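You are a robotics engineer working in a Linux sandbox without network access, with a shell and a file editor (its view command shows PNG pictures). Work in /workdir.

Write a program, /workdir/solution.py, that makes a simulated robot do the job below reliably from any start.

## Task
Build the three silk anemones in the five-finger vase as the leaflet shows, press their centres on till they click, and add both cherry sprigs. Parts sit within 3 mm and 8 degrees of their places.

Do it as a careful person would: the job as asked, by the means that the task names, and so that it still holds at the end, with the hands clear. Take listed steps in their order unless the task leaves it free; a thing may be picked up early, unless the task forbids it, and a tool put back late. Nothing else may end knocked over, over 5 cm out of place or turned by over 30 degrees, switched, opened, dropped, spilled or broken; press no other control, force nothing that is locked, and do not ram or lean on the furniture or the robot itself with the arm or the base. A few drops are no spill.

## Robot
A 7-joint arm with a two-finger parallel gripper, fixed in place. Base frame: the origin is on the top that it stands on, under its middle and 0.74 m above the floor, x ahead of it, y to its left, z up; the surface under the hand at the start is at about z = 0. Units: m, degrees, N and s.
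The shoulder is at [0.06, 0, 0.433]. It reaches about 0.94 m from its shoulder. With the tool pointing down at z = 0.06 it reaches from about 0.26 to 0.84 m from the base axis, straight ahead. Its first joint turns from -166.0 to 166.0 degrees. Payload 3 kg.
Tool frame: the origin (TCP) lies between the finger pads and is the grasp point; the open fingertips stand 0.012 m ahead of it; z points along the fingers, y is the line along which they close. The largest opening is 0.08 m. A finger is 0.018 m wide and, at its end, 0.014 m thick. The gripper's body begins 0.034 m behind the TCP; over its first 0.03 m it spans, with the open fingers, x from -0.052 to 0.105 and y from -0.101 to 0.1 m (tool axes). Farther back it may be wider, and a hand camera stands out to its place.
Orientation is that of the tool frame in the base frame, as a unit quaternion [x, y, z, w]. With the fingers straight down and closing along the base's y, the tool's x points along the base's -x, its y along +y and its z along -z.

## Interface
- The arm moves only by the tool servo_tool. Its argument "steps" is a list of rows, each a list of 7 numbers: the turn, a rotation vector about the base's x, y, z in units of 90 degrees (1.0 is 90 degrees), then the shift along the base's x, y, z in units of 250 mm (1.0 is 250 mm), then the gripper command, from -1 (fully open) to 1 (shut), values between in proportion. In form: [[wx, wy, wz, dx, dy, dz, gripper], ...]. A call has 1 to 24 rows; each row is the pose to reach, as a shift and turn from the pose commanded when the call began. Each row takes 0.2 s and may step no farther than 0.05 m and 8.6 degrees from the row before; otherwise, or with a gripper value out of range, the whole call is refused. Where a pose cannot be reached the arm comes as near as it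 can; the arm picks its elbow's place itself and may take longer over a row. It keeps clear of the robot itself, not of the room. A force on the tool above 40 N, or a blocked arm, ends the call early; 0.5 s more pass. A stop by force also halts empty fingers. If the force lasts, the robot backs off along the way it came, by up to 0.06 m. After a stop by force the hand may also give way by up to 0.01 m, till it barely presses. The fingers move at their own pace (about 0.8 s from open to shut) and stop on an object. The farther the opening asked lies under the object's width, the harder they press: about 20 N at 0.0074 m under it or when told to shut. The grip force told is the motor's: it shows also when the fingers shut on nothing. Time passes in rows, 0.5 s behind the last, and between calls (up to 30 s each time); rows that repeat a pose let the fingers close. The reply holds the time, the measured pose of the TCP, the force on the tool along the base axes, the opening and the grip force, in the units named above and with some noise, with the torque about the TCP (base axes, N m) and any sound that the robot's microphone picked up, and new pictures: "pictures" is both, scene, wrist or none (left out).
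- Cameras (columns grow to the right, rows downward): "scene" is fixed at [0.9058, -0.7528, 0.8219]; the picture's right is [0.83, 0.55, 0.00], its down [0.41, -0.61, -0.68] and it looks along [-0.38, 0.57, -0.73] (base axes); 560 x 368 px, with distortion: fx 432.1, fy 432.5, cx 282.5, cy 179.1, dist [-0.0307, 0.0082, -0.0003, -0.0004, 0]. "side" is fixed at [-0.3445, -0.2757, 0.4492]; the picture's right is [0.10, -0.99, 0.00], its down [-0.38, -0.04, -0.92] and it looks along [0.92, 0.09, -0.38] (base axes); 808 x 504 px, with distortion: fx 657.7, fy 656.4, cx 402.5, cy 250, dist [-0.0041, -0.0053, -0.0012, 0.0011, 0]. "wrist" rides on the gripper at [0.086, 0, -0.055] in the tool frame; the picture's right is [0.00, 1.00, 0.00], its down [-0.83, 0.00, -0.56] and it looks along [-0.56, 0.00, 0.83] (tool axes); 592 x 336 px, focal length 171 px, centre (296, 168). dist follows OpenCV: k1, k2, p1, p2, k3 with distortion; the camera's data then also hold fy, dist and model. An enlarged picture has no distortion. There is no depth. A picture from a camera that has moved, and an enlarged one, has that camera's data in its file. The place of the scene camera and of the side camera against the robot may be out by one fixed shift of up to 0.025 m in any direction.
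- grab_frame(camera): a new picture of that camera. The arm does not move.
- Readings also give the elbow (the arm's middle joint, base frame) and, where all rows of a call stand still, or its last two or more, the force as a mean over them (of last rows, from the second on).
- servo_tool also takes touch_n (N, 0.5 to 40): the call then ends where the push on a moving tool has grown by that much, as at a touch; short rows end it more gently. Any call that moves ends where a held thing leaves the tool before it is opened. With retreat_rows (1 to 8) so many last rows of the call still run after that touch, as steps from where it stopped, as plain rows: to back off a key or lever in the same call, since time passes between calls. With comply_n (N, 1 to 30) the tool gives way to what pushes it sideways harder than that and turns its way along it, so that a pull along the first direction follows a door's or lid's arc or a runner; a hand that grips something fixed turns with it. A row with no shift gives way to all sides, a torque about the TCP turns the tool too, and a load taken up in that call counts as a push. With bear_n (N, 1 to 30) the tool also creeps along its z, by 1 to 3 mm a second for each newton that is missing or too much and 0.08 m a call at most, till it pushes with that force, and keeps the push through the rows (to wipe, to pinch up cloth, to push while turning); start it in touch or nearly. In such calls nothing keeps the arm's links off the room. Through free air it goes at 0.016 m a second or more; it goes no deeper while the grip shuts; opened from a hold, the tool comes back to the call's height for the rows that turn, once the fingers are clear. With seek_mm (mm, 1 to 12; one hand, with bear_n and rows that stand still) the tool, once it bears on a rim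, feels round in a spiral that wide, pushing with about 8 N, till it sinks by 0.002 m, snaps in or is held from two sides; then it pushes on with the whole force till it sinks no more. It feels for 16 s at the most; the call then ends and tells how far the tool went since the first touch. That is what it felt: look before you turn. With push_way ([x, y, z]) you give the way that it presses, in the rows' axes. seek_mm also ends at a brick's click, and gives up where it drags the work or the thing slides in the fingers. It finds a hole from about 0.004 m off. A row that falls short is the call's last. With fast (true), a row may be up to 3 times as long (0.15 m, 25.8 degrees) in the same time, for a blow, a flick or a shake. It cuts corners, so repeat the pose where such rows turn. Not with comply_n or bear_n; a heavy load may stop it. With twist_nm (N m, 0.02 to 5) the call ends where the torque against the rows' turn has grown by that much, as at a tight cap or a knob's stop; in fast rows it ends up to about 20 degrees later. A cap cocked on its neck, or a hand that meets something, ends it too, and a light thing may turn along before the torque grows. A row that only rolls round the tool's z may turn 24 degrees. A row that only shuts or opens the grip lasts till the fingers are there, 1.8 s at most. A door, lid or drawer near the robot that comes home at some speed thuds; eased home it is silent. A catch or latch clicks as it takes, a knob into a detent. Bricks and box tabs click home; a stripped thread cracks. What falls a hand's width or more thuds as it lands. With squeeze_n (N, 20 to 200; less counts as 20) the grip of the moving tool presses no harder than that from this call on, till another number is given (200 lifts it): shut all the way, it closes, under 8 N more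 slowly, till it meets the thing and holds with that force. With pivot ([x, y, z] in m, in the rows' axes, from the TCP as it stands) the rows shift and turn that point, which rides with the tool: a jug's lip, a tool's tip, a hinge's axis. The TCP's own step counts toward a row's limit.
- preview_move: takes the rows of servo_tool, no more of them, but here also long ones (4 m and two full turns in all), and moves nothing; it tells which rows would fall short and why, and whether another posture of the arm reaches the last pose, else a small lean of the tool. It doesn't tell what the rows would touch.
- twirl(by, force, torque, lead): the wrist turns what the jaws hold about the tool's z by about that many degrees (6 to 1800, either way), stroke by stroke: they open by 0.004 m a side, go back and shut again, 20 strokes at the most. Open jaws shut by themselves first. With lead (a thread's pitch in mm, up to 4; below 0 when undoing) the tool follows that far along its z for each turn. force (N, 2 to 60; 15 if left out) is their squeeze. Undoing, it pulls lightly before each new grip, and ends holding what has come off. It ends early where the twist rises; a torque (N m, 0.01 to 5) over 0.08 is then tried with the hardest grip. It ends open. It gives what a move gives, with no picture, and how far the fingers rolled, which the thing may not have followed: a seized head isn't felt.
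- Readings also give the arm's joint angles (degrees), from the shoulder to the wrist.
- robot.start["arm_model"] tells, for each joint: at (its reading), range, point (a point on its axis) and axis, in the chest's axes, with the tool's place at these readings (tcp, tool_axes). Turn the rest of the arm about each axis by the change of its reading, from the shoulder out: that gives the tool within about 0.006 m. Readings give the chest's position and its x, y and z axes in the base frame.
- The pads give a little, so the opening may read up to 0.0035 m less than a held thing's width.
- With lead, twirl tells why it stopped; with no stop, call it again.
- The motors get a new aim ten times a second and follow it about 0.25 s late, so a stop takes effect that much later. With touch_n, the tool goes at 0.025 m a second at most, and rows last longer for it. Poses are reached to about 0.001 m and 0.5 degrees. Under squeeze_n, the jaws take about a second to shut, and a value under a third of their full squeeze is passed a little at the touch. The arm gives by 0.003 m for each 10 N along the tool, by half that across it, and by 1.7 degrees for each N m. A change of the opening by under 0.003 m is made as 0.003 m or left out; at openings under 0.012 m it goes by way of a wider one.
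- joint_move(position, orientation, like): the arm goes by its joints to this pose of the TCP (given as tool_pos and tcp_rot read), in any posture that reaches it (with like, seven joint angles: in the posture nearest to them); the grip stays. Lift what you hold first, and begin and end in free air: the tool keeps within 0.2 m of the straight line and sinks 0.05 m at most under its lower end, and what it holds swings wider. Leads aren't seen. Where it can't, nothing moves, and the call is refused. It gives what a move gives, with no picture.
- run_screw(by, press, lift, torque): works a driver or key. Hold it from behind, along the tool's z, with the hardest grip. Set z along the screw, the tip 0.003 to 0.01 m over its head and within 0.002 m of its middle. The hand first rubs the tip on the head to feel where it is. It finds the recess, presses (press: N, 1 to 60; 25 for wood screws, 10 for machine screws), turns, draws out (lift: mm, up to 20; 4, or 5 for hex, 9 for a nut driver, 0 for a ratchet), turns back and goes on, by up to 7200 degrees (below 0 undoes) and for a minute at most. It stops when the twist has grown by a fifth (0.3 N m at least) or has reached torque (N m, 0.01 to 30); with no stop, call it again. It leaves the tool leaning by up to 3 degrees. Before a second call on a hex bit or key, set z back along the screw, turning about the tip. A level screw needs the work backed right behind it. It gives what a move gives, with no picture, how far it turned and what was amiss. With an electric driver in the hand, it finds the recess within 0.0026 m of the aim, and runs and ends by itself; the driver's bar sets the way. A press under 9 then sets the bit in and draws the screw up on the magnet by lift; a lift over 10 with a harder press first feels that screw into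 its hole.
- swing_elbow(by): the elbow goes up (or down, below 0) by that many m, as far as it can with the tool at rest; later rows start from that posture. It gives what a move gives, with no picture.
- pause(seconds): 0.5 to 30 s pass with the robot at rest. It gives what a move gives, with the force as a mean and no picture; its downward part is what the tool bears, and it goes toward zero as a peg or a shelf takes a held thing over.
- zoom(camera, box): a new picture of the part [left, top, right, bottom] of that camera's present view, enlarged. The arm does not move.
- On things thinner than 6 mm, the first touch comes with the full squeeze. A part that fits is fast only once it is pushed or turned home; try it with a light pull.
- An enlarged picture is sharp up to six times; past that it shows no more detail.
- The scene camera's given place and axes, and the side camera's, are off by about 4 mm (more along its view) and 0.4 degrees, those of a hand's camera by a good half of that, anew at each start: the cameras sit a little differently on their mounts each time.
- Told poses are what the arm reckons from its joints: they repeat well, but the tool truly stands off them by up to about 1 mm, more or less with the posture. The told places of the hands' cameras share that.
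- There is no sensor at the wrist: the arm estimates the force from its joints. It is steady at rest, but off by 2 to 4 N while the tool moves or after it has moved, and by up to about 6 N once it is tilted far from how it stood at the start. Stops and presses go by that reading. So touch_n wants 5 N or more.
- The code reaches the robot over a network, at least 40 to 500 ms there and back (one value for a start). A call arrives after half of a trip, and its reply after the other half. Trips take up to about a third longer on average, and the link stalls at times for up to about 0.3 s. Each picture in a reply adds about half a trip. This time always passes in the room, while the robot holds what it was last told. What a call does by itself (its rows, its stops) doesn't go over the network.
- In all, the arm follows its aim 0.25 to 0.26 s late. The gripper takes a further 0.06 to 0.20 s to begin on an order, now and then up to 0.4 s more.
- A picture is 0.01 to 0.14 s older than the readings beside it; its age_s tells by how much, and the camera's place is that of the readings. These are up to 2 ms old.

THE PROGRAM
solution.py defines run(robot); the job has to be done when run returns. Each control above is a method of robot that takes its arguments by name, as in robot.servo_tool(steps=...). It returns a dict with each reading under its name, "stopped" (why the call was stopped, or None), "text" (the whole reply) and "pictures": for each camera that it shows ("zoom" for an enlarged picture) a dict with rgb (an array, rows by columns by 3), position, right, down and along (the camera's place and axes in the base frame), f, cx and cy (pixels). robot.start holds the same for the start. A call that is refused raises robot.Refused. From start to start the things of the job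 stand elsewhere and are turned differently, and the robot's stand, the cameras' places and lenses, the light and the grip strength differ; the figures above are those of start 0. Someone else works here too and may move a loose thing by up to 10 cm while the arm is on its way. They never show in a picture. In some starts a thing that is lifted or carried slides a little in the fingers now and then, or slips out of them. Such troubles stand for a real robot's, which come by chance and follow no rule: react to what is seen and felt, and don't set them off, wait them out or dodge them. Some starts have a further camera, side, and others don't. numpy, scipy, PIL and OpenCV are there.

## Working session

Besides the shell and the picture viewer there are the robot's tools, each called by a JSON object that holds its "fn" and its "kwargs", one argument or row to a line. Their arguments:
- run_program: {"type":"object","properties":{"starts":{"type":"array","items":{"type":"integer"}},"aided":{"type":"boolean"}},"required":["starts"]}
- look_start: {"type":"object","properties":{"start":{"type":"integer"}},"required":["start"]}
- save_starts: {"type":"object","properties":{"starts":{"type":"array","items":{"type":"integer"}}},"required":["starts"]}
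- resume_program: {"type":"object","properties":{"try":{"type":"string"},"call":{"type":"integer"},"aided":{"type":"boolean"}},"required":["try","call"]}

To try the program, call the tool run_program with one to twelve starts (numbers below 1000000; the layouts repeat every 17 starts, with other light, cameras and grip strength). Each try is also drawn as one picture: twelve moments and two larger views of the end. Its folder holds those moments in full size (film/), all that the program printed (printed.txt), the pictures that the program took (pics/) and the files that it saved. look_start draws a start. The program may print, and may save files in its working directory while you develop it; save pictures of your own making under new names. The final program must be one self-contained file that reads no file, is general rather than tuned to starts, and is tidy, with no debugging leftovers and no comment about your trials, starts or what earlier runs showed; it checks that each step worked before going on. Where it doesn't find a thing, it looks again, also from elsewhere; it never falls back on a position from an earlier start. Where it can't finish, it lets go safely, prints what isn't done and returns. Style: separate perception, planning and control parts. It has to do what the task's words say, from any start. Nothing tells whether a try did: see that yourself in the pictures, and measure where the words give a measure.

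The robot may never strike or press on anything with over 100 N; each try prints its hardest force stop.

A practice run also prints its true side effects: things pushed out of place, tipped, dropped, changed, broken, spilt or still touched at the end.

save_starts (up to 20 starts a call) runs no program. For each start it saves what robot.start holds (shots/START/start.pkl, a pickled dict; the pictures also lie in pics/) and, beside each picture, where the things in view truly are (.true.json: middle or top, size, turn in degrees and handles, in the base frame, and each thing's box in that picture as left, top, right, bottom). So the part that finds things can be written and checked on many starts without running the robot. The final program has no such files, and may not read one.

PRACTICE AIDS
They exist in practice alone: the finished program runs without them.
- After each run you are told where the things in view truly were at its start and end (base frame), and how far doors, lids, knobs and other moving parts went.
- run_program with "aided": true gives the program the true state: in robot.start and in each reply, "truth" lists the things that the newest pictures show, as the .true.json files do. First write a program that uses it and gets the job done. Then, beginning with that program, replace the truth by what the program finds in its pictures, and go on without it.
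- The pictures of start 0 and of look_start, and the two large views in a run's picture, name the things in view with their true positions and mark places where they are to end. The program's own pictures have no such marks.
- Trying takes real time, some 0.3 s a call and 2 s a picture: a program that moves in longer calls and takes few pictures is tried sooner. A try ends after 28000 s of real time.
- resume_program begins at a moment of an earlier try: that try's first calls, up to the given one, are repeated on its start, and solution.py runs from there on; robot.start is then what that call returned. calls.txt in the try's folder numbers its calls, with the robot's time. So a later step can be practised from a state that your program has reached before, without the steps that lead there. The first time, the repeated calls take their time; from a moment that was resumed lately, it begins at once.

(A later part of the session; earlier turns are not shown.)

```bash
cd /workdir && cat dev/src/34_plans.py dev/src/40_control.py; cat dev/dbg.py dev/data.py dev/exp.py dev/build.sh
```

```text
# ======================================================================================
# Planning: views, grasps and placings
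# ======================================================================================

YAWS = np.radians(np.arange(0.0, 360.0, 10.0))
HOVER = 0.045


@dataclass
class Plan:
    """A pose in free air with its posture, and the pose that the hand goes on to from there."""
    cost: float
    q: np.ndarray
    ready: Pose
    work: Pose


@dataclass
class Grasp:
    """Where a part will lie in tool axes, and the tool's rotations that take it so."""
    held: Spot
    turns: np.ndarray


def pose_holding(held, target, near):
    """The tool's pose that puts a spot given in tool axes on the target, turned least from near."""
    axis = near @ held.axis
    R = turn(unit(np.cross(axis, target.axis)) * np.radians(angle_between(axis, target.axis))) @ near
    return Pose(target.foot - R @ held.foot, R)


def up_in_tool(pitch):
    return UP @ tool_rotation(0.0, pitch)


def pitch_of(held):
    """The tool's pitch at which the held part stands upright."""
    return np.degrees(np.arctan2(-held.axis[0], -held.axis[2]))


def pad_point(pitch, height):
    """The middle of the pads' stretch that lies this high over their lowest corner, in tool axes."""
    pad = sheet(np.array([-0.009, 0, -0.009]), [0.018, 0, 0], [0, 0, 0.021], 0.0005)
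    above = pad @ up_in_tool(pitch)
    return pad[np.abs(above - above.min() - height) < 0.0004].mean(0)


def grasps_of(part):
    """The ways to take a part that stands upright, lies on its side or is upside down."""
    kind, spot = part.kind, part.spot
    if spot.axis[2] > 0.5:
        return [Grasp(Spot(-up_in_tool(pitch) * (kind.hold + 0.012 * np.cos(np.radians(pitch))
                                                 + 0.009 * abs(np.sin(np.radians(pitch)))), up_in_tool(pitch)),
                      tool_rotation(YAWS, pitch, spot.axis))
                for pitch in (0, -10, 10, -20, 20, -30, -40, -48) + (30, 40) * (kind in RODS)]
    if spot.axis[2] < -0.5:
        ways = [(pitch, tool_rotation(YAWS, pitch, -spot.axis)) for pitch in (-45, -35, 0)]
    else:
        yaw = np.arctan2(spot.axis[1], spot.axis[0])
        ways = [(pitch, tool_rotation([yaw + side], pitch)) for pitch in (-45, -30, -15, 0, 20) for side in (0, np.pi)]
    height = np.clip(spot.at(kind.waist)[2] - 0.001, 0.002, 0.009)
    return [Grasp(Spot(pad_point(pitch, height) - spot.axis @ turns[0] * kind.waist, spot.axis @ turns[0]), turns)
            for pitch, turns in ways]


def release_pitch(kind, held):
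    """The tool's pitch for leaving a part on the table: a rod lying, the rest so that they end upright."""
    pitch = pitch_of(held)
    if kind in RODS:
        return np.clip(pitch - np.copysign(90, pitch), -45, 25)
    return 45 if pitch > 55 else np.clip(pitch, -45, 25)


def open_width(kind):
    return min(0.08, max(0.024, kind.widths[1] + 0.012))


def crowding(gap, roomy):
    return np.maximum(0, 1 - gap / roomy) ** 2


class Planner:
    """Chooses among the ways to hold the hand: in reach, clear of things, with a free view."""

    def __init__(self, kinematics, mount):
        self.kin, self.mount = kinematics, mount

    def _best(self, space, ready, work, costs, opening, near):
        best = None
        for i in np.argsort(costs):
            if not np.isfinite(costs[i]) or (best and costs[i] >= best.cost - 0.05):
                break
            poses = [Pose(pose.p[i], pose.R[i]) for pose in (ready, work) if pose]
            posture = space.posture(poses, opening, near)
            if posture and (best is None or costs[i] + posture[0] < best.cost):
                best = Plan(costs[i] + posture[0], posture[1], poses[0], poses[-1])
        return best

    def _sight(self, space, poses, target):
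        return space.sight_gap(poses.p + poses.R @ self.mount.p, target)

    def overhead(self, space, under, target, outward, near):
        """The camera high over a place, or as near it as the arm reaches well, aimed at the target
        with the picture's long side along outward."""
        rel = (under - self.kin.shoulder) * [1, 1, 0]
        aside = rel - outward * (rel @ outward)
        rel = aside + outward * max(rel @ outward, np.sqrt(max(0.3 ** 2 - aside @ aside, 0)))
        under = self.kin.shoulder * [1, 1, 0] + unit(rel) * min(np.linalg.norm(rel), 0.6)
        yaw = np.arctan2(outward[1], outward[0]) + np.radians([90, -90, 90, -90])
        eyes = under + np.outer([0.47, 0.47, 0.52, 0.52], UP)
        sight = target - eyes
        R = tool_rotation(yaw, np.degrees(np.arctan2(np.sum(sight * heading(yaw), 1), -sight[:, 2])) - 20)
        poses = Pose(eyes - R @ self.mount.p, R)
        return self._best(space, poses, None, np.where(space.hand_gap(poses, 0.08) > 0.02, 0.0, np.inf), 0.08, near)

    def view(self, space, target, distance, yaws, slants, aheads, near, opening=0.08, costs=0.0):
        """A pose that shows the target from one of these yaws and slants (degrees from upright),
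        with the line of sight one of these angles ahead of the tool's axis."""
        yaw, slant, ahead = (a.ravel() for a in np.meshgrid(yaws, slants, aheads, indexing="ij"))
        costs = np.repeat(np.broadcast_to(costs, len(yaws)), len(slants) * len(aheads))
        R = tool_rotation(yaw, slant - ahead)
        eyes = target + distance * (UP * np.cos(np.radians(slant))[:, None]
                                    - heading(yaw) * np.sin(np.radians(slant))[:, None])
        poses = Pose(eyes - R @ self.mount.p, R)
        gaps = space.hand_gap(poses, opening)
        first = eyes + 0.8 * (target - eyes)
        sight = np.array([space.sight_gap(eye[None], end)[0] for eye, end in zip(eyes, first)])
        costs = costs + 0.01 * (np.abs(slant - slants[0]) + np.abs(ahead - aheads[0])) + 2 * crowding(sight, 0.02)
        return self._best(space, poses, None, np.where(gaps > 0.02, costs, np.inf), opening, near)

    def grasp(self, space, part, grasp, near):
        """The hand over the part and round it; the space holds everything but the part."""
        kind, spot, R = part.kind, part.spot, grasp.turns
        work = Pose(spot.foot - R @ grasp.held.foot, R)
        back = np.broadcast_to(spot.axis, work.p.shape) if part.sunk else unit(UP - R[:, :, 2])
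        ready, opening = work.shifted(back * HOVER), open_width(kind)
        gaps = np.min([space.hand_gap(work.shifted(back * HOVER * share), opening, low_pads=True)
                       for share in (0, 0.5, 1)], 0)
        seen = spot.at(0.05 if kind is SPRIG else kind.height - 0.006) + UP * 0.004
        costs = 3 * crowding(gaps, 0.02) + sum(2 * crowding(self._sight(space, poses, seen), 0.012)
                                               for poses in (ready, work))
        return self._best(space, ready, work, np.where(gaps > 0.003, costs, np.inf), opening, near)

    def _waiting(self, kind, held):
        """Where the entry lies in tool axes while the part waits, so that the camera looks down on it
        past the part."""
        eye = self.mount.p - held.foot
        height = eye @ held.axis
        out = np.linalg.norm(eye - height * held.axis)
        wait = max(0.018 if kind in RODS else 0.025, 0.75 * out - height)
        aside = 0.0
        for above, radius in ((0, 0.008),) if kind in RODS else kind.outline:
            share = (above + wait) / (height + wait)
            if share < 0.8:
                aside = max(aside, (radius + 0.007 - out * share) / (1 - share))
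        return held.foot - held.axis * wait + unit(eye - height * held.axis) * aside, wait

    def placing(self, space, kind, held, entry, depths, near, avoid=None, squeeze=0.0):
        """The held part near an entry (a pin's tip or a tube's mouth), and as deep as it may go.

        Depths are those of its foot under the entry: the least at which it may be let go, and where
        it sits home. The fingers may come closer to things than they should by squeeze.
        """
        R = frame_about(entry.axis) @ turn(YAWS[:, None] * UP) @ frame_about(held.axis).T
        level, (waiting, wait) = Pose(entry.foot - R @ held.foot, R), self._waiting(kind, held)
        ready, width, load = Pose(entry.foot - R @ waiting, R), open_width(kind), Load(kind, held)
        gaps = np.min([space.hand_gap(poses, width, load) for poses in (ready, level.shifted(entry.axis * wait))]
                      + [space.hand_gap(level.shifted(-entry.axis * deep), width) + squeeze
                         for deep in (-wait / 2, depths[0])], 0)
        depth, goes = np.full(len(YAWS), depths[0]), gaps > 0.001
        for deeper in np.linspace(*depths, 5)[1:]:
            goes &= space.hand_gap(level.shifted(-entry.axis * deeper), width) > 0.005
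            depth[goes] = deeper
        costs = (3 * crowding(gaps, 0.015) + (depths[1] - depth) * 20
                 + 3 * crowding(self._sight(space, ready, entry.at(0.004)), 0.008))
        if avoid is not None:
            costs += 3 * (R[:, :, 0] @ avoid[:, 0] > 0.6)
        work = level.shifted(-entry.axis * depth[:, None])
        return self._best(space, ready, work, np.where(gaps > 0.001, costs, np.inf), width, near)

    def pressing(self, space, top, near):
        """The shut fingertips over a top, and on it."""
        for pitch in (0, -10, 10, -20, -30):
            R = tool_rotation(YAWS, pitch, top.axis)
            work = Pose(top.at(-0.009) + R[:, :, 2] * -0.021, R)
            ready = work.shifted(top.axis * 0.04)
            gaps = np.minimum(space.hand_gap(ready, 0.0), space.hand_gap(work, 0.0))
            costs = 3 * crowding(gaps, 0.015) + 3 * crowding(self._sight(space, ready, top.at(0.004)), 0.008)
            plan = self._best(space, ready, work, np.where(gaps > 0.002, costs, np.inf), 0.0, near)
            if plan:
                return plan
        return None

    def setting_down(self, space, table, kind, held, near):
        """The held part over a free place well inside the table, and as low there as the hand goes."""
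        pitch, here = release_pitch(kind, held), self.kin.forward(near).p
        up, load = up_in_tool(pitch), Load(kind, held)
        height = max(0.001 - (load.points @ up).min(), 0.002 - (hand_boxes(0.0)[:, CORNERS, np.arange(3)] @ up).min())
        places = table.grid(0.03).points().reshape(-1, 3)
        reach = np.linalg.norm((places - self.kin.shoulder)[:, :2], axis=1)
        free = (cdist(places, space.spheres[:, :3]) - space.spheres[:, 3]).min(1)
        costs = (4 * crowding(free, 0.13) + 6 * crowding(table.room(places), 0.22) + ((reach - 0.52) / 0.2) ** 2
                 + np.linalg.norm(places - here, axis=1))
        R = tool_rotation(YAWS, pitch)
        for place in places[np.argsort(costs)[:12]]:
            work = Pose(np.tile(place + UP * height, (len(YAWS), 1)), R)
            gaps = space.hand_gap(work.shifted(UP * 0.015), open_width(kind), load)
            plan = self._best(space, work.shifted(UP * HOVER), work,
                              np.where(gaps > 0.012, crowding(gaps, 0.02), np.inf), open_width(kind), near)
            if plan:
                return plan
        return None

# ======================================================================================
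# Control
# ======================================================================================

class Arm:
    """The robot's controls in metres and poses, with the pose it was last told kept track of."""

    FULL_OPENING = 0.08

    def __init__(self, robot):
        self.robot = robot
        self.heard = ""
        self._read(robot.start)
        self.aim = self.pose
        self.asked = min(self.opening, self.FULL_OPENING)
        self.camera_error = np.zeros(6)
        self.lens = Picture(robot.start["pictures"]["wrist"])
        self.mount = Pose(self.pose.to_tool(self.lens.eye), self.pose.R.T @ self.lens.R)

    def _read(self, reply):
        self.pose = Pose(np.array(reply["tool_pos"], float), Rotation.from_quat(reply["tcp_rot"]).as_matrix())
        self.q = np.radians(reply["joint angles"])
        self.opening = reply["grip_width"]
        self.force = np.array(reply["contact_force"], float)
        self.text = reply["text"]
        self.heard += self.text

    def _servo(self, rows, end, **options):
        """Send the rows; True if all of them ran."""
        reply = self.robot.servo_tool(steps=[[float(x) for x in row] for row in rows], **options)
        self._read(reply)
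        cut_short = bool(reply["stopped"]) or "out of reach" in self.text
        give = 0.003 + 0.0004 * np.linalg.norm(self.force)
        if cut_short or np.linalg.norm(self.pose.p - end.p) > give:
            self.aim = self.pose
            return False
        self.aim = end
        return True

    def _rows(self, target, step):
        shift, spin = target.p - self.aim.p, rotvec_of(target.R @ self.aim.R.T)
        count = max(1, int(np.ceil(max(np.linalg.norm(shift) / step, np.degrees(np.linalg.norm(spin)) / 6))))
        grip = float(np.clip(1 - 2 * self.asked / self.FULL_OPENING, -1, 1))
        shares = np.arange(1, count + 1) / count
        return [[*(spin * s / (np.pi / 2)), *(shift * s / 0.25), grip] for s in shares], shift, spin

    def line(self, target, step=0.02, rest=1, **options):
        """Straight move; False if a touch, a force or the arm's reach ended it early."""
        while True:
            rows, shift, spin = self._rows(target, step)
            if len(rows) + rest <= 24:
                return self._servo(rows + rows[-1:] * rest, target, **options)
            share = min(20, len(rows) - 1) / len(rows)
            end = Pose(self.aim.p + shift * share, turn(spin * share) @ self.aim.R)
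            if not self._servo(rows[:min(20, len(rows) - 1)], end, **options):
                return False

    def settle(self, target, within=0.0003, tries=3):
        """Go to the target and take out what the joints' friction leaves over."""
        if not self.line(target):
            return False
        for _ in range(tries):
            miss = target.p - self.pose.p
            if np.linalg.norm(miss) < within * 1.5:
                break
            if not self.line(self.aim.shifted(miss * 0.8)):
                return False
        return True

    def can_reach(self, target):
        rows, _, _ = self._rows(target, 0.02)
        return "fall short" not in self.robot.preview_move(
            steps=[[float(x) for x in row] for row in rows[-24:]])["text"]

    def grip(self, opening, **options):
        self.asked = opening
        self.line(self.aim, rest=2, **options)

    def joint_move(self, pose, q):
        """Whether the arm arrived; None if it refused to go."""
        try:
            reply = self.robot.joint_move(position=[float(x) for x in pose.p],
                                          orientation=[float(x) for x in Rotation.from_matrix(pose.R).as_quat()],
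                                          like=[float(x) for x in np.degrees(q)])
        except self.robot.Refused:
            return None
        self._read(reply)
        arrived = not reply["stopped"] and np.linalg.norm(self.pose.p - pose.p) < 0.004
        self.aim = pose if arrived else self.pose
        return arrived

    def _pixels(self, points):
        self.lens.told = Pose(self.pose.to_base(self.mount.p), self.pose.R @ self.mount.R)
        return np.clip(self.lens.correct(self.camera_error).project(points), 0, self.lens.size)

    def _zoom(self, middle, factor):
        half = self.lens.size / factor / 2
        middle = np.clip(middle, half, self.lens.size - half)
        reply = self.robot.zoom(camera="wrist", box=[float(x) for x in (*(middle - half), *(middle + half))])
        return Picture(reply["pictures"]["zoom"], self.camera_error, self.pose, self.opening)

    def look(self, points):
        """A picture of the hand's camera, enlarged so far as these points stay in it."""
        uv = self._pixels(points)
        factor = (self.lens.size / np.maximum(np.ptp(uv, axis=0), 1)).min()
        return self._zoom((uv.min(0) + uv.max(0)) / 2, np.clip(factor, 1.05, 6.0))

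    def look_ahead(self, target):
        """All that the hand's camera sees short of the fingers, round the target."""
        return self._zoom([self._pixels(target)[0], 0.0], 1.56)

    def look_from_afar(self):
        """Pictures of the cameras that are fixed in the room."""
        names = [name for name in self.robot.start["pictures"] if name != "wrist"]
        return [Picture(self.robot.grab_frame(camera=name)["pictures"][name]) for name in names]


# ---------------- development hooks ----------------
import pickle as _pk, time as _t, traceback as _tb, re as _re, sys as _sys
np.set_printoptions(precision=2, suppress=True, linewidth=200)
_N = {'pic': 0, 'call': -1, 'job': None}
_LOG = open('log.txt', 'w')
def _log(*a): print(f"[{_N['call']}]", *a, file=_LOG, flush=True)
_zoom0 = Arm._zoom
def _zoom1(self, *a):
    p = _zoom0(self, *a); _N['pic'] += 1; _N['call'] += 1; p.n = _N['pic']
    d = dict(p.data); d['rgb'] = cv2.imencode('.png', np.asarray(d['rgb']))[1]
    _pk.dump((d, p.tool.p, p.tool.R, p.opening, p.error), open(f"p{p.n:03d}.pkl", 'wb'))
    return p
Arm._zoom = _zoom1
_read0 = Arm._read
def _read1(self, r):
    _read0(self, r); _N['call'] += 1; _N['truth'] = r.get('truth') or _N.get('truth')
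    t = r['text']
    t = _re.sub('the force on the tool changed by as much.*', 'TOUCH', t)
    rest = [l for l in t.split('\n') if not _re.match(r'(stops so far|joints allow|mean force|clock|tool_pos|tcp_rot|contact_force|moment|grip_width|gripper_force|joint angles|elbow|chest)', l) and l.strip()]
    if rest and _N['call'] > 0: _log('   ~', ' | '.join(rest)[:260], 'F', self.force)
Arm._read = _read1
_run0 = Fit.run
def _run1(self, radius):
    _run0(self, radius)
    who = _sys._getframe(1).f_code.co_name + '<' + _sys._getframe(2).f_code.co_name
    x = self.x * self.spread
    _log('  fit', who, [getattr(p, 'n', 0) for p in self.pictures], 'sup %.2f vis %.2f' % (self.support, self.visible), x[:3] * 1e3, np.degrees(x[3:6]), *((x[6:9] * 1e3, np.degrees(x[9:])) if self.spread[6:].any() else ()))
    for p in self.pictures:
        im = p.rgb.copy()
        for e in self._edges(p):
            for u, v in p.project(e.points): cv2.circle(im, (int(u), int(v)), 0, (255, 0, 255) if e.rough else (255, 255, 0), -1)
        cv2.putText(im, f"{getattr(p, 'n', 0)} {who} {self.support:.2f}", (4, 328), 0, 0.5, (255, 255, 0), 1)
        cv2.imwrite(f"f{getattr(p, 'n', 0):03d}.png", im[:, :, ::-1])
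    return self
Fit.run = _run1
def _wrap(name, before=None, after=None):
    f = getattr(Job, name, None)
    if f is None: return
    def g(self, *a, **k):
        if before: _log(name, before(self, *a, **k))
        try: r = f(self, *a, **k)
        except Trouble as e:
            if not getattr(e, 'seen', 0): _log('!!', name, type(e).__name__, e); e.seen = 1
            raise
        if after: _log(name, '->', after(self, r))
        return r
    setattr(Job, name, g)
def _state(self, *a):
    _pk.dump(_dump(self), open(f"state{_N['call']:04d}.pkl", 'wb'))
    return f"{a[0]} {a[1].name} {a[2]} cpu {_t.process_time():.0f}"
def _dump(j):
    s = j.scene
    P = lambda p: (p.kind.name, p.colour, p.spot.foot, p.spot.axis, p.sunk)
    return dict(table=vars(s.table), **{k: getattr(s, k) and (getattr(s, k).middle, getattr(s, k).yaw) for k in ('vase', 'rack', 'leaflet')},
                loose=[P(p) for p in s.loose], stacks=[[P(p) for p in st] for st in s.stacks], err=j.arm.camera_error, q=j.arm.q)
_wrap('do_step', _state)
_wrap('look_round', None, lambda j, r: '; '.join(f"{p} {p.spot.foot[:2]*1e3}" for p in j.scene.loose) + f" vase {j.scene.vase}")
_wrap('pick', lambda j, p, held, plan, *a: f"{p} {p.spot.foot*1e3} pitch {pitch_of(held):.0f} cost {plan.cost:.2f} q {np.degrees(plan.q).round()}", lambda j, r: j.held and f"w {j.arm.opening*1e3:.1f} held {j.held.foot*1e3} {j.held.axis}")
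_wrap('measure_held', None, lambda j, r: f"w {j.arm.opening*1e3:.1f} held {j.held.foot*1e3} {j.held.axis} q {np.degrees(j.arm.q).round()}")
_wrap('set_down', lambda j: j.part)
for _n in ('place', 'press', 'travel', 'take', 'check_hold', 'bring', 'insert'): _wrap(_n)
_loose = lambda j, r: '; '.join(f"{p} {(p.spot.foot[:2]*1e3).round()}" + ('' if p.spot.axis[2] > 0.9 else f" ax {p.spot.axis.round(1)}") for p in j.scene.loose)
_wrap('search', lambda j, near, *a: near, _loose); _wrap('look_again', None, _loose)
_runjob = run
class _Proxy:
    def __init__(s, r): s.r = r
    def __getattr__(s, n):
        f = getattr(s.r, n)
        if n in ('start', 'Refused'): return f
        def g(**k):
            try: out = f(**k)
            except s.r.Refused as e:
                _log('REFUSED', n, str(e)[:60], np.round(k.get('like', 0))); raise
            if n in ('grab_frame', 'preview_move'): _N['call'] += 1
            if n == 'joint_move':
                d = np.array(out['joint angles']) - k['like']
                if np.abs(d[[1, 3, 5]]).max() > 8 or np.abs(d).max() > 30: _log('   posture off', np.round(k['like']), np.round(d))
            return out
        return g
def run(robot):
    try: _runjob(_Proxy(robot))
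    except Exception: _log(_tb.format_exc()[-1500:]); print('EXC', _tb.format_exc()[-60:])
import pickle,glob,sys,numpy as np,cv2,importlib
sys.path.insert(0,'/workdir/dev')
import sol as S
from truth import truth
def start(i): return pickle.load(open(f'/workdir/shots/{i}/start.pkl','rb'))
def survey(i):
    f=glob.glob(f'/workdir/runs/00[78]_start{i}/survey.pkl')[0]
    return [S.Picture(d,None,S.Pose(p,R),o) for d,p,R,o in pickle.load(open(f,'rb'))]
def table(i): return S.find_table([S.Picture(p) for k,p in start(i)['pictures'].items() if k!='side'])
def mont(ims,cols,scale=1,name='/workdir/dev/m.png'):
    ims=[cv2.resize(i,None,fx=scale,fy=scale,interpolation=cv2.INTER_AREA if scale<1 else cv2.INTER_CUBIC) if scale!=1 else i for i in ims]
    H=max(i.shape[0] for i in ims); W=max(i.shape[1] for i in ims)
    rows=(len(ims)+cols-1)//cols
    out=np.zeros((H*rows,W*cols,3),np.uint8)
    for k,i in enumerate(ims): out[k//cols*H:k//cols*H+i.shape[0],k%cols*W:k%cols*W+i.shape[1]]=i
    cv2.imwrite(name,out[:,:,::-1])
def dots(p,pts,im=None,col=(255,255,0),r=0):
    im=p.rgb.copy() if im is None else im
    for u,v in p.project(np.reshape(pts,(-1,3))):
        if abs(u)<1e4 and abs(v)<1e4: cv2.circle(im,(int(u),int(v)),r,col,1)
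    return im
def old(f,err=None,opening=0.08):
    d=pickle.load(open('/workdir/runs/'+f+'.pkl','rb'))
    return S.Picture(d,err,S.Pose(np.array(d['tool_pos']),np.array(d['tool_R'])) if 'tool_R' in d else None,opening)
def show(p,edges,k=1,im=None,col=(255,255,0)):
    im=cv2.resize(p.rgb,None,fx=k,fy=k,interpolation=cv2.INTER_CUBIC) if im is None else im
    for e in edges:
        for u,v in p.project(e.points)*k:
            if abs(u)<1e4 and abs(v)<1e4: cv2.circle(im,(int(u),int(v)),0 if k<2 else 1,(255,0,255) if e.rough else col,-1)
    return im
KINDS={k.name:k for k in (S.LONG_STEM,S.SHORT_STEM,S.SPRIG,S.CALYX,S.LARGE_RING,S.SMALL_RING,S.CENTRE)}
def rundir(run): return '/workdir/runs/'+run if isinstance(run,str) else glob.glob(f'/workdir/runs/{run:03d}_*')[0]
def pic(run,n):
    d,p,R,o,e=pickle.load(open(rundir(run)+f'/p{n:03d}.pkl','rb'))
    d=dict(d); d['rgb']=cv2.imdecode(d['rgb'],1); return S.Picture(d,e,S.Pose(p,R),o)
def job(run,call=None):
    import fake
    d=rundir(run); i=int(d.split('start')[1].split('_')[0])%17
    f=sorted(glob.glob(d+'/state*.pkl'))[-1] if call is None else d+f'/state{call:04d}.pkl'
    st=pickle.load(open(f,'rb')); j=S.Job(fake.Fake(i)); s=j.scene
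    s.table=S.Table(**st['table'])
    for k,c in (('vase',S.Vase),('rack',S.Rack),('leaflet',S.Leaflet)): setattr(s,k,st[k] and c(*st[k]))
    P=lambda p:S.Part(KINDS[p[0]],p[1],S.Spot(p[2],p[3]),p[4])
    s.loose=[P(p) for p in st['loose']]; s.stacks=[[P(p) for p in x] for x in st['stacks']]
    j.arm.camera_error=st['err']; j.arm.q=st['q']; return j


def _exp(robot):
    import json
    j = Job(robot); arm, scene = j.arm, j.scene
    j.look_round(); rnd = np.random.default_rng(int(abs(scene.vase.middle[0]) * 1e4)); spots = []
    todo = [p for k in (LARGE_RING, SMALL_RING, CALYX, CENTRE) for p in [p for p in scene.loose if p.kind is k]]
    todo += [[p for p in scene.loose if p.kind is k][0] for k in RODS]
    for part in todo:
        try:
            gs = grasps_of(part); gs = [gs[6], gs[5], gs[0]] if part.kind not in RODS else gs[:3]
            plan, g = next(((pl, g) for g in gs for pl in [j.planner.grasp(j.space([part]), part, g, arm.q)] if pl), (None, None))
            if not plan: continue
            j.pick(part, g.held, plan)
            down = j.planner.setting_down(j.space(), scene.table, part.kind, j.held, arm.q)
            place = down.work.p * [1, 1, 0]; pitch = rnd.choice([20, 55, 75]) if part.kind not in RODS else 20
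            R = tool_rotation(YAWS, pitch); P = Pose(np.tile(place + UP * 0.16, (36, 1)), R); sp = j.space()
            plan = j.planner._best(sp, P, None, np.where(sp.hand_gap(P, 0.08, Load(part.kind, j.held)) > 0.015, 0.0, np.inf), 0.08, arm.q)
            j.travel(plan or down); _log('DROP', part, pitch - pitch_of(j.held), place)
            arm.grip(open_width(part.kind)); j.part = j.held = None
            yaws, ns = YAWS[::3], []
            for _ in range(2):
                plan = j.planner.view(j.space(), place, 0.33, yaws, [10, 20, 30], [40, 30], arm.q)
                if plan:
                    j.travel(plan); ns.append(arm.look_ahead(place).n); yaws = yaws[heading(yaws) @ plan.ready.R[:, 0] > -0.1]
            known = [p.middle for p in scene.loose]
            name = {'large ring': 'large petal', 'small ring': 'small petal', 'long stem': 'long flower', 'short stem': 'short flower'}.get(part.kind.name, part.kind.name)
            T = [o for o in _N['truth'] if name in o['name'] and min(np.linalg.norm(np.array(o['centre'][:2]) - m[:2]) for m in known) > 0.012]
            _log('LIES', part, ns, [(o['centre'], o.get('size')) for o in T])
            at = np.array(T[0]['centre']) if T else place + UP * 0.01
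            scene.loose.append(Part(LARGE_RING if part.kind in RODS else part.kind, part.colour, Spot(at * [1, 1, 0], UP)))
            yaws, ns = YAWS[::3], []
            for _ in range(2):
                plan = j.planner.view(j.space(), at, 0.19, yaws, [25, 15, 35], [35, 25], arm.q)
                if plan:
                    j.travel(plan); ns.append(arm.look(circle(at, UP, 0.09 if part.kind in RODS else 0.05, 8)).n); yaws = yaws[heading(yaws) @ plan.ready.R[:, 0] > -0.3]
            _log('CLOSE', part, ns, at)
        except Trouble as e: _log('skip', e); j.part = None
    _pk.dump(_dump(j), open("state9999.pkl", 'wb'))
    _log('OVERVIEW', [p.n for p in j.overview()])
_runjob = _exp
#!/bin/bash
# build.sh [extra files appended]  -> solution.py ; dev/sol.py is the same without extras
cd /workdir; cat dev/src/[0-9]*.py > dev/sol.py; cat dev/sol.py "$@" > solution.py; python3 -c "import ast;ast.parse(open('/workdir/solution.py').read())"
```

```bash
cd /workdir && cat dev/src/30_kinematics.py; cat dev/rep.py dev/fake.py dev/shim.py
```

```text
# ======================================================================================
# Planning: the arm's kinematics and its shape
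# ======================================================================================

def spins(axis, angles):
    """Rotations about one axis by many angles."""
    x, y, z = axis
    k = np.array([[0, -z, y], [z, 0, -x], [-y, x, 0]])
    angles = np.asarray(angles)[..., None, None]
    return np.eye(3) + np.sin(angles) * k + (1 - np.cos(angles)) * (k @ k)


def apply(rotations, vectors):
    return (rotations @ np.asarray(vectors)[..., None])[..., 0]


def swing(axis, start, end):
    """Angle about the axis that turns start towards end."""
    start, end = (v - np.multiply.outer(v @ axis, axis) for v in (start, end))
    return np.arctan2(np.cross(start, end) @ axis, np.sum(start * end, -1))


def swings_to_dot(axis, vector, other, value):
    """Both angles about the axis after which vector . other is the value; NaN if none."""
    fixed = (vector @ axis) * (other @ axis)
    size = np.linalg.norm(np.cross(vector, axis), axis=-1) * np.linalg.norm(np.cross(other, axis), axis=-1)
    ratio = (value - fixed) / np.maximum(size, 1e-12)
    spread = np.where(np.abs(ratio) <= 1, np.arccos(np.clip(ratio, -1, 1)), np.nan)
    middle = swing(axis, vector, other)
    return middle + spread, middle - spread


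class Kinematics:
    """Forward and inverse kinematics from the arm's own description; angles in radians."""

    SQUARE = np.radians([0.0, 0.0, 0.0, 90.0, 0.0, 90.0, 0.0])   # upper arm up, forearm level
    ROLLS = np.radians(np.arange(-204.0, 119.0, 4.0))
    # Spheres round the links in the square posture: link, middle from the shoulder, radius.
    SPHERES = np.array([
        (0, 0.0, 0.0, -0.27, 0.075), (0, -0.07, 0.0, -0.29, 0.085), (0, 0.0, 0.0, -0.21, 0.066),
        (0, 0.0, 0.0, -0.15, 0.063), (1, 0.0, -0.02, -0.08, 0.064), (1, 0.0, -0.03, 0.0, 0.063),
        (1, 0.0, -0.075, 0.0, 0.06), (2, 0.0, 0.03, 0.0, 0.063), (2, 0.0, 0.075, 0.0, 0.06),
        (2, 0.0, 0.02, 0.08, 0.064), (2, 0.0, 0.0, 0.16, 0.062),
        (3, 0.0, 0.0, 0.23, 0.065), (3, 0.083, 0.06, 0.316, 0.062), (4, 0.083, -0.06, 0.316, 0.062),
        (4, 0.17, 0.0, 0.398, 0.065), (5, 0.24, 0.0, 0.398, 0.06), (5, 0.3, 0.05, 0.398, 0.05),
        (5, 0.35, 0.08, 0.398, 0.04), (5, 0.4, 0.085, 0.398, 0.04), (5, 0.4665, 0.078, 0.398, 0.056),
        (5, 0.4665, 0.035, 0.398, 0.056), (6, 0.4665, -0.005, 0.398, 0.056),
        (6, 0.51, -0.005, 0.398, 0.056), (6, 0.5545, 0.0, 0.435, 0.05), (6, 0.5545, 0.0, 0.385, 0.05)])
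    TRUNK, FOREARM = slice(0, 11), slice(16, None)

    def __init__(self, start):
        model = start["arm_model"]
        chest = Pose(np.array(start["chest position"]), np.array(start["chest axes"]).T)
        self.limits = np.radians(model["range"])
        self.rest = np.radians(model["at"])
        self.points = chest.to_base(model["point"])
        self.axes = unit(np.array(model["axis"]) @ chest.R.T)
        self.tool = Pose(chest.to_base(model["tcp"]), chest.R @ np.array(model["tool_axes"]).T)
        R, t = self.links(self.SQUARE)
        self.tool = Pose(R[7] @ self.tool.p + t[7], R[7] @ self.tool.R)
        self.points, self.axes = apply(R[:7], self.points) + t[:7], apply(R[:7], self.axes)
        self.rest = self.SQUARE
        self.shoulder, self.elbow, self.wrist = self.points[[1, 3, 5]]

    def links(self, q):
        """Turn and shift of the base and of each link."""
        q = np.asarray(q)
        R, t = [np.broadcast_to(np.eye(3), q.shape[:-1] + (3, 3))], [np.zeros(q.shape[:-1] + (3,))]
        for i in range(7):
            step = spins(self.axes[i], q[..., i] - self.rest[i])
            t.append(t[-1] + apply(R[-1], self.points[i] - step @ self.points[i]))
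            R.append(R[-1] @ step)
        return np.stack(R, -3), np.stack(t, -2)

    def forward(self, q):
        R, t = self.links(q)
        return Pose(R[..., 7, :, :] @ self.tool.p + t[..., 7, :], R[..., 7, :, :] @ self.tool.R)

    def spheres(self, q):
        R, t = self.links(q)
        link = self.SPHERES[:, 0].astype(int)
        return apply(R[..., link, :, :], self.shoulder + self.SPHERES[:, 1:4]) + t[..., link, :]

    def inverse(self, pose, margin=np.radians(1.5), rolls=ROLLS):
        """The postures that reach the pose, one row each, sampled over the last joint."""
        a, shoulder, wrist = self.axes, self.shoulder, self.wrist
        whole = pose.R @ self.tool.R.T
        undo = spins(a[6], -rolls)
        R = whole @ undo
        centre = pose.p + (self.points[6] + undo @ (wrist - self.points[6]) - self.tool.p) @ whole.T
        upper, fore = shoulder - self.elbow, wrist - self.elbow
        span = np.sum((centre - shoulder) ** 2, -1)
        bends = swings_to_dot(a[3], fore, upper, (upper @ upper + fore @ fore - span) / 2)
        seen = apply(np.swapaxes(R, -1, -2), shoulder - centre)
        found = []
        for q4 in bends:
            R4 = spins(a[3], q4)
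            held = self.elbow + np.swapaxes(R4, -1, -2) @ upper - wrist
            for q6 in swings_to_dot(a[5], seen, a[4], held @ a[4]):
                R6 = spins(a[5], q6)
                q5 = swing(a[4], apply(R6, seen), held)
                R123 = R @ np.swapaxes(R4 @ spins(a[4], q5) @ R6, -1, -2)
                arm = R123 @ a[2]
                for q2 in swings_to_dot(a[1], a[2], a[0], arm @ a[0]):
                    R2 = spins(a[1], q2)
                    q1 = swing(a[0], R2 @ a[2], arm)
                    rest = np.swapaxes(spins(a[0], q1) @ R2, -1, -2) @ R123
                    q3 = swing(a[2], a[1], rest @ a[1])
                    found.append(np.stack([q1, q2, q3, q4, q5, q6, rolls], -1))
        q = np.concatenate(found) + self.SQUARE
        middle = self.limits.mean(1)
        q = (q - middle + np.pi) % (2 * np.pi) - np.pi + middle
        return q[np.all((q > self.limits[:, 0] + margin) & (q < self.limits[:, 1] - margin), 1)]

    def strain(self, q):
        """Low for an upright, untwisted posture that is far from the joints' ends."""
        room = np.minimum(q - self.limits[:, 0], self.limits[:, 1] - q)
        tight = np.maximum(0, 1 - room / np.radians(10)) ** 2
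        stretched = np.maximum(0, 1 - (q[..., 3] - np.radians(27)) / np.radians(25)) ** 2
        lean = np.sin(q[..., 1]) * np.sin(q[..., 2])
        return 0.25 * q[..., 2] ** 2 + 6 * lean ** 2 + 0.6 * q[..., 4] ** 2 + tight.sum(-1) + stretched


def hand_boxes(opening):
    """The hand as boxes in the tool frame: low corner and high corner. The first two are the pads."""
    y = opening / 2
    fingers = [((-0.009, y, -0.009), (0.009, y + 0.015, 0.012)),
               ((-0.0105, y, -0.02), (0.0105, y + 0.023, -0.005)),
               ((-0.0105, y, -0.036), (0.0105, y + 0.027, -0.018))]
    boxes = []
    for low, high in fingers:
        boxes += [(low, high), ((low[0], -high[1], low[2]), (high[0], -low[1], high[2]))]
    return np.array(boxes + [
        ((-0.021, -0.102, -0.125), (0.021, 0.104, -0.034)), ((-0.031, -0.05, -0.11), (0.031, 0.05, -0.06)),
        ((-0.053, -0.03, -0.082), (-0.02, 0.03, -0.044)), ((0.074, -0.014, -0.085), (0.107, 0.014, -0.046)),
        ((0.02, -0.007, -0.102), (0.08, 0.007, -0.068)), ((-0.044, -0.044, -0.17), (0.044, 0.044, -0.106)),
        ((0.0, -0.086, -0.152), (0.075, 0.0, -0.106))])


CORNERS = np.array([(i, j, k) for i in (0, 1) for j in (0, 1) for k in (0, 1)])


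def box_gaps(boxes, points):
    """Distance from each point to the nearest of the boxes."""
    best = np.full(points.shape[:-1], np.inf, np.float32)
    coordinates = np.moveaxis(points, -1, 0).astype(np.float32, order="C")
    for box in boxes.astype(np.float32):
        np.minimum(best, sum((x - np.clip(x, low, high)) ** 2 for x, low, high in zip(coordinates, *box)), out=best)
    return np.sqrt(best)


@dataclass
class Load:
    """A held part, in tool axes."""
    kind: Kind
    held: Spot

    @cached_property
    def points(self):
        return np.vstack([circle(self.held.at(height), self.held.axis, radius, 12)
                          for height, radius in self.kind.outline])

    def gaps(self, points):
        height = (points - self.held.foot) @ self.held.axis
        out = np.linalg.norm(points - self.held.at(height), axis=-1)
        return np.min([np.hypot(np.maximum(out - max(a, b), 0), height - np.clip(height, low, high))
                       for (low, a), (high, b) in zip(self.kind.outline, self.kind.outline[1:])], 0)


STAND = ((-0.24, -0.13, 0.07), (0.155, 0.22, 0.1))   # the plate that carries the arm, as a box


def robot_stand():
    """The plate that carries the arm and the round foot under it, as spheres."""
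    low, high = np.array(STAND) + [[0.004], [-0.004]]
    length, width, thickness = np.diag(high - low)
    sides = [sheet(corner, edge, thickness, 0.012) for corner, edge in
             ((low, length), (low, width), (low + width, length), (low + length, width))]
    top = sheet(low + 0.011, length * 0.94, width * 0.94, 0.024)
    foot = circle(np.array([0.0, 0.0, 0.035]), UP, 0.105, 36)
    mast = segment([-0.19, 0.17, 0.1], [-0.19, 0.17, 0.9], 0.04)
    return np.vstack([balls(np.vstack(sides), 0.007), balls(top, 0.018), balls(foot, 0.03), balls(mast, 0.04)])


class Space:
    """Obstacles (spheres, walls and the table top) and the gaps that the robot keeps from them."""

    ARM_MARGIN = 0.012       # extra room for the links, as the arm picks its elbow's place itself
    OWN_MARGIN = 0.02        # the arm stops by itself when it comes this near its own trunk
    TABLE_CREDIT = 0.004     # the table's height is known better than the places of things

    def __init__(self, kinematics, spheres, walls=()):
        self.kin, self.spheres, self.walls = kinematics, spheres, list(walls)

    def _near(self, points, reach):
        points = points.reshape(-1, 3)
        centres = self.spheres[:, :3]
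        inside = np.all((centres > points.min(0) - reach) & (centres < points.max(0) + reach), 1)
        return self.spheres[inside]

    def hand_gap(self, poses, opening, load=None, low_pads=False):
        """Least gap of the hand and its load for each of many poses."""
        boxes = hand_boxes(opening)
        own = np.vstack([*boxes[:, CORNERS, np.arange(3)]] + ([load.points] if load else []))
        bounds = np.array([(own.min(0), own.max(0))])
        corners = poses.p[:, None] + own @ np.swapaxes(poses.R, 1, 2)
        gap = corners[:, 16 if low_pads else 0:, 2].min(1) + self.TABLE_CREDIT
        for point, normal in self.walls:
            gap = np.minimum(gap, ((corners - point) @ normal).min(1))
        for at in range(0, len(gap), 32):
            some = slice(at, at + 32)
            near = self._near(corners[some], 0.06)
            if len(near):
                local = (near[:, :3] - poses.p[some, None]) @ poses.R[some]
                gaps = box_gaps(bounds, local) - near[:, 3]
                close = gaps < 0.05
                exact = np.minimum(box_gaps(boxes, local[close]), load.gaps(local[close]) if load else np.inf)
                gaps[close] = exact - np.broadcast_to(near[:, 3], close.shape)[close]
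                gap[some] = np.minimum(gap[some], gaps.min(1))
        return np.minimum(gap, 0.05)

    def arm_gap(self, q, opening=0.08):
        """Least gap of the links from the room, and of the hand and forearm from the trunk."""
        kin = self.kin
        centres, radii = kin.spheres(q), kin.SPHERES[:, 4]
        trunk, moving = centres[:, kin.TRUNK], centres[:, kin.TRUNK.stop:]
        sizes = radii[kin.TRUNK.stop:] + self.ARM_MARGIN
        gap = (moving[..., 2] - sizes).min(1)
        for point, normal in self.walls:
            gap = np.minimum(gap, ((moving - point) @ normal - sizes).min(1))
        near = self._near(moving, 0.13)
        if len(near):
            apart = (cdist(moving.reshape(-1, 3), near[:, :3]) - near[:, 3]).min(1)
            gap = np.minimum(gap, (apart.reshape(len(q), -1) - sizes).min(1))
        apart = np.linalg.norm(centres[:, kin.FOREARM, None] - trunk[:, None], axis=-1)
        gap = np.minimum(gap, (apart - radii[kin.FOREARM, None] - radii[kin.TRUNK]).min((1, 2)) - self.OWN_MARGIN)
        tool = kin.forward(q)
        own = box_gaps(hand_boxes(opening), (trunk - tool.p[:, None]) @ tool.R) - radii[kin.TRUNK]
        return np.minimum(np.minimum(gap, own.min(1) - self.ARM_MARGIN), 0.05)

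    def gap(self, q, opening, load=None):
        return np.minimum(self.arm_gap(q, opening), self.hand_gap(self.kin.forward(q), opening, load))

    def sight_gap(self, eyes, target):
        """How far the line from each eye to the target passes from the obstacles."""
        near = self._near(np.vstack([eyes, target]), 0.04)
        if not len(near):
            return np.full(len(eyes), 0.05)
        way = eyes - target
        rel = near[:, :3] - target
        share = np.clip(rel @ way.T / np.sum(way * way, 1), 0, 1)
        return (np.linalg.norm(rel[:, None] - share[..., None] * way, axis=-1) - near[:, 3:]).min(0)

    def posture(self, poses, opening, near, need=0.003):
        """The best posture at the first pose from which the arm can follow the others: (cost, q)."""
        kin = self.kin
        q = kin.inverse(poses[0])
        if not len(q):
            return None
        cost = kin.strain(q) + 0.03 * np.sum((q - near) ** 2, 1)
        best = np.argsort(cost)[:24]
        q, cost = q[best], cost[best]
        gap = self.arm_gap(q, opening)
        for pose in poses[1:]:
            later = kin.inverse(pose)
            if not len(later):
                return None
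            apart = np.abs(q[:, None] - later)
            apart[..., [0, 2]] *= np.clip(np.abs(q[:, None, 1:2]) * 2, 0.3, 1)
            follow = later[apart.max(2).argmin(1)]
            gap = np.minimum(gap, self.arm_gap(follow, opening))
            cost = cost + 0.5 * kin.strain(follow) + np.where(apart.max(2).min(1) > 0.45, np.inf, 0)
        cost = np.where(gap >= need, cost + np.maximum(0, 1 - gap / 0.025) ** 2, np.inf)
        return (cost.min(), q[cost.argmin()]) if np.isfinite(cost.min()) else None


class PathPlanner:
    """A short way through joint space between two postures that keeps a margin from things."""

    LEVERS = np.array([0.7, 0.7, 0.4, 0.5, 0.3, 0.35, 0.12])   # the most that a radian moves the hand

    def __init__(self, space, opening, load, start, goal, margin):
        self.space, self.kin, self.opening, self.load, self.margin = space, space.kin, opening, load, margin
        self.ends = np.array([start, goal])
        self.end_poses, self.end_gaps = self.kin.forward(self.ends), space.gap(self.ends, opening, load)

    def _clear(self, q):
        """Near an end that stands closer to things than the margin, that much gap will do."""
        tool, ends = self.kin.forward(q), self.end_poses
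        apart = (np.linalg.norm(tool.p[:, None] - ends.p, axis=-1)
                 + 0.1 * np.linalg.norm(tool.R[:, None] - ends.R, axis=(2, 3)))
        need = np.minimum(self.margin, (self.end_gaps + 5 * self.margin * apart).min(1) - 0.002)
        return self.space.gap(q, self.opening, self.load) >= need

    def _steps(self, a, b):
        return np.linspace(a, b, int(np.abs(b - a) @ self.LEVERS / 0.015) + 3)

    def _free(self, a, b):
        q = self._steps(a, b)
        return self._clear(q[2::6]).all() and self._clear(q).all()

    def _lifted(self, q):
        pose = self.kin.forward(q)
        out = unit((pose.p - self.kin.shoulder) * [1, 1, 0])
        reach = (pose.p - self.kin.shoulder) @ out
        upright = frame_about(-pose.R[:, 2]).T @ pose.R
        found = []
        for height in (0.05, 0.1, 0.16, 0.23, 0.32):
            ease = out * np.clip(np.clip(reach, 0.38, 0.65) - reach, -height, height)
            for option in (pose.shifted(UP * height), pose.shifted(-pose.R[:, 2] * height),
                           pose.shifted(UP * height + ease), Pose(pose.p + UP * height + ease, upright)):
                options = self.kin.inverse(option, np.radians(2.5))
                if len(options) and option.p[2] < 0.56:
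                    found.append(options[(np.sum((options - q) ** 2, 1) + 0.3 * self.kin.strain(options)).argmin()])
        return found

    def _shortest(self, between):
        """The shortest free way from end to end over any of these postures."""
        between = np.reshape(between, (-1, 7))
        nodes = np.vstack([self.ends, between[self._clear(between)]]) if len(between) else self.ends
        places = self.kin.forward(nodes).p
        length = (np.linalg.norm((nodes[:, None] - nodes) * [1, 1, 0.6, 0.8, 0.5, 0.6, 0.3], axis=-1)
                  + 4 * np.linalg.norm(places[:, None] - places, axis=-1) + 0.25)
        checked = set()
        for _ in range(120):
            cost, before = dijkstra(length, indices=0, return_predecessors=True)
            if not np.isfinite(cost[1]):
                return None
            way = [1]
            while way[0] != 0:
                way.insert(0, before[way[0]])
            for i, j in zip(way, way[1:]):
                if (i, j) not in checked and not self._free(nodes[i], nodes[j]):
                    length[i, j] = length[j, i] = 0
                    break
                checked.add((i, j))
            else:
                return list(nodes[way])
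        return None

    def _grow(self, tree, target, most):
        """Grow a tree (a list of ways from its root) towards a posture; the new way, if any."""
        way = min(tree, key=lambda way: np.abs(way[-1] - target) @ self.LEVERS)
        q = self._steps(way[-1], target)[1:most]
        count = np.append(self._clear(q), False).argmin()
        if count:
            tree.append(way + [q[count - 1]])
        return tree[-1] if count else None

    def _explored(self):
        """A way found by growing random trees from both ends, then straightened."""
        random, trees = np.random.default_rng(0), [[[q]] for q in self.ends]
        for round_ in range(500):
            side = round_ % 2
            middle = self.ends[0] + random.random() * (self.ends[1] - self.ends[0])
            target = middle + random.normal([0, -0.3, 0, -0.3, 0, 0.3, 0], [0.5, 0.4, 0.3, 0.4, 0.3, 0.5, 0.9])
            here = self._grow(trees[side], np.clip(target, *(self.kin.limits + [0.05, -0.05]).T), 12)
            there = here and self._grow(trees[1 - side], here[-1], None)
            if there and np.allclose(there[-1], here[-1]):
                way = there + here[-2::-1] if side else here + there[-2::-1]
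                return self._straightened(way, random)
        return None

    def _straightened(self, way, random):
        for _ in range(80):
            i, j = np.sort(random.integers(0, len(way) - 1, 2))
            a, b = (way[k] + random.random() * (way[k + 1] - way[k]) for k in (i, j))
            if j > i and self._free(a, b):
                way = way[:i + 1] + [a, b] + way[j + 1:]
        kept = [0]
        while kept[-1] < len(way) - 1:
            kept.append(next((j for j in range(len(way) - 1, kept[-1] + 1, -1)
                              if self._free(way[kept[-1]], way[j])), kept[-1] + 1))
        return [way[k] for k in kept]

    def _hops(self, a, b):
        """Split a straight joint move till the tool stays near its straight line."""
        p = self.kin.forward(np.linspace(a, b, 9)).p
        bulge = np.linalg.norm(p - np.linspace(p[0], p[-1], 9), axis=1).max()
        if bulge < 4 * self.margin and p[:, 2].min() > min(p[0, 2], p[-1, 2]) - 0.025 and np.abs(b - a).max() < 2.4:
            return [b]
        return self._hops(a, (a + b) / 2) + self._hops((a + b) / 2, b)

    def plan(self):
        """The postures to pass through, the goal last; None if there is no way."""
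        way = self._shortest([])
        if way is None:
            lifted = [q for end in self.ends for q in self._lifted(end) if self._free(end, q)]
            aside = [end + np.eye(7)[0] * swing for end in self.ends for swing in (-0.7, -0.35, 0.35, 0.7)]
            way = (self._shortest(lifted)
                   or self._shortest(lifted + aside + [q for side in aside for q in self._lifted(side)[2::4]])
                   or self._explored())
        return way and [q for a, b in zip(way, way[1:]) for q in self._hops(a, b)]


def find_way(space, opening, load, start, goal):
    for margin in (0.022, 0.008):
        way = PathPlanner(space, opening, load, start, goal, margin).plan()
        if way:
            return way
    return None
"""rep.py run... : short report of events in the runs' logs"""
import sys,glob,re
for r in sys.argv[1:]:
  for d in sorted(glob.glob(f'/workdir/runs/{int(r):03d}_*')):
    L=open(d+'/log.txt').read().split('\n'); step=''; out=[]; low=[]
    for l in L:
        m=re.match(r'\[(\d+)\] (.*)',l)
        if not m: continue
        n,t=m.groups(); t=t.strip()
        if t.startswith('do_step'): step=t[8:].split(' cpu')[0].replace(' None',''); continue
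        bad=t.startswith(('!!','GAVE','END','Traceback','posture off')) or ('heard' in t and 'snap' not in t) or (t.startswith('~') and not t.startswith('~ stops so far') and 'TOUCH' not in t and 'snap' not in t)
        if t.startswith('SEAT'):
            v=[float(x) for x in re.findall(r'-?\d+\.\d+',t)]
            bad=abs(v[0])>(2.6 if 'centre' in t else 3.5 if re.search('stem|sprig',t) else 1.2) or (len(v)>1 and (v[1]>4 or v[2]<0.45))
        if t.startswith('DEPTH'):
            v=[float(x) for x in re.findall(r'-?\d+\.\d+',t)]; bad=v[1]-v[0]>2
        if t.startswith('PRESS'): bad=not t.startswith(('PRESS 12','PRESS 16'))
        if t.startswith('INHAND'):
            v=[float(x) for x in re.findall(r'-?\d+\.\d*',t)]; bad=(max(map(abs,v[:3]))>3 or v[3]>6) and not re.search('stem|sprig',step)
        m=re.match(r'fit (\S+) (\[.*?\]) sup (\S+)',t)
        if m and float(m[3])<0.55 and 'fit_held' not in m[1]: low.append(f"{m[1].replace('fit_','').replace('measure','m')}{m[2]}{m[3]}")
        if bad: out.append(f"  [{n}] {step}: {t[:130]}")
    print(d.split('/')[-1], '' if 'Traceback' not in '\n'.join(L) else L[-3][:120]); print('\n'.join(out))
    if low: print('  low:',' '.join(low))
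"""Dry run of the start: kinematic fake robot that replays survey pictures."""
from data import *
import time
class Fake:
    class Refused(Exception): pass
    def __init__(s,i): s.start=start(i); s.o=dict(s.start); s.P=survey(i); s.k=0
    def joint_move(s,position,orientation,like):
        s.o=dict(s.o); s.o.update({'tool_pos':position,'tcp_rot':orientation,'joint angles':like}); return s.o
    def zoom(s,camera,box): s.k+=1; return {'pictures':{'zoom':s.P[(s.k-1)%6].data}}
def make(i):
    """A job whose scene comes from the stored survey, with the rack's things from the truth."""
    f=Fake(i); j=S.Job(f); P=f.P; s=j.scene; s.table=S.find_table(P); s.leaflet=S.find_leaflet(P,s.table); s.vase=S.find_vase(P,s.table); s.rack=S.find_rack(P,s.table,s.vase)
    K={'long flower stem':S.LONG_STEM,'short flower stem':S.SHORT_STEM,'cherry blossom sprig':S.SPRIG}
    s.loose=[S.Part(K[o['name']],'green',S.Spot(np.array([*o['centre'][:2],0.006]),S.UP),0.018) for o in truth(i) if o['name'] in K]
    s.loose+=S.find_loose(P,s.table,s.spheres()); return j
if __name__=='__main__':
  for i in (map(int,sys.argv[1:]) if sys.argv[1:] else range(17)):
    j=make(i); s=j.scene; out=[]; t=time.time(); j.overview()
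    for tube,kind,colour in S.STEPS:
        parts=[p for p in s.loose if p.kind is kind and colour in (None,p.colour)]; why=''
        part,held,plan=j.choose(tube,kind,parts)
        pl=plan and j.plan_placing(tube,kind,held)
        if pl:
            try:
                j.arm.opening=S.open_width(kind); j.travel(plan); s.loose.remove(part); j.part,j.held=part,held; j.arm.opening=np.mean(kind.widths); j.travel(pl)
            except S.Trouble as e: why+='NOWAY'
            j.part=j.held=None; part.spot=s.seat(tube,kind); s.stacks[tube].append(part); pitch=round(S.pitch_of(held))
            if kind is S.CENTRE and not j.planner.pressing(j.space([s.stacks[tube][0],part]),S.Spot(part.spot.at(0.02),part.spot.axis),j.arm.q): why+='NOPRESS'
            if pitch or why or plan.cost+pl.cost>6: out.append(f"{kind.name[:2]}{tube}/{pitch}{why}({plan.cost:.0f},{pl.cost:.0f})")
        else:
            out.append(f"{kind.name[:2]}{tube} FAIL {[p.spot.foot.round(2) for p in parts]}")
            if parts: part=parts[0]; s.loose.remove(part); part.spot=s.seat(tube,kind); s.stacks[tube].append(part)
    print(i,f"{time.time()-t:.0f}s",len(s.loose),' '.join(out),flush=True)


class _Shim:
    """A resumed robot whose start holds a wrist picture."""
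    def __init__(s, r):
        s.r, s.start = r, dict(r.start)
        s.start["pictures"] = {c: r.grab_frame(camera=c)["pictures"][c] for c in ("scene", "wrist")}
    def __getattr__(s, n): return getattr(s.r, n)
```

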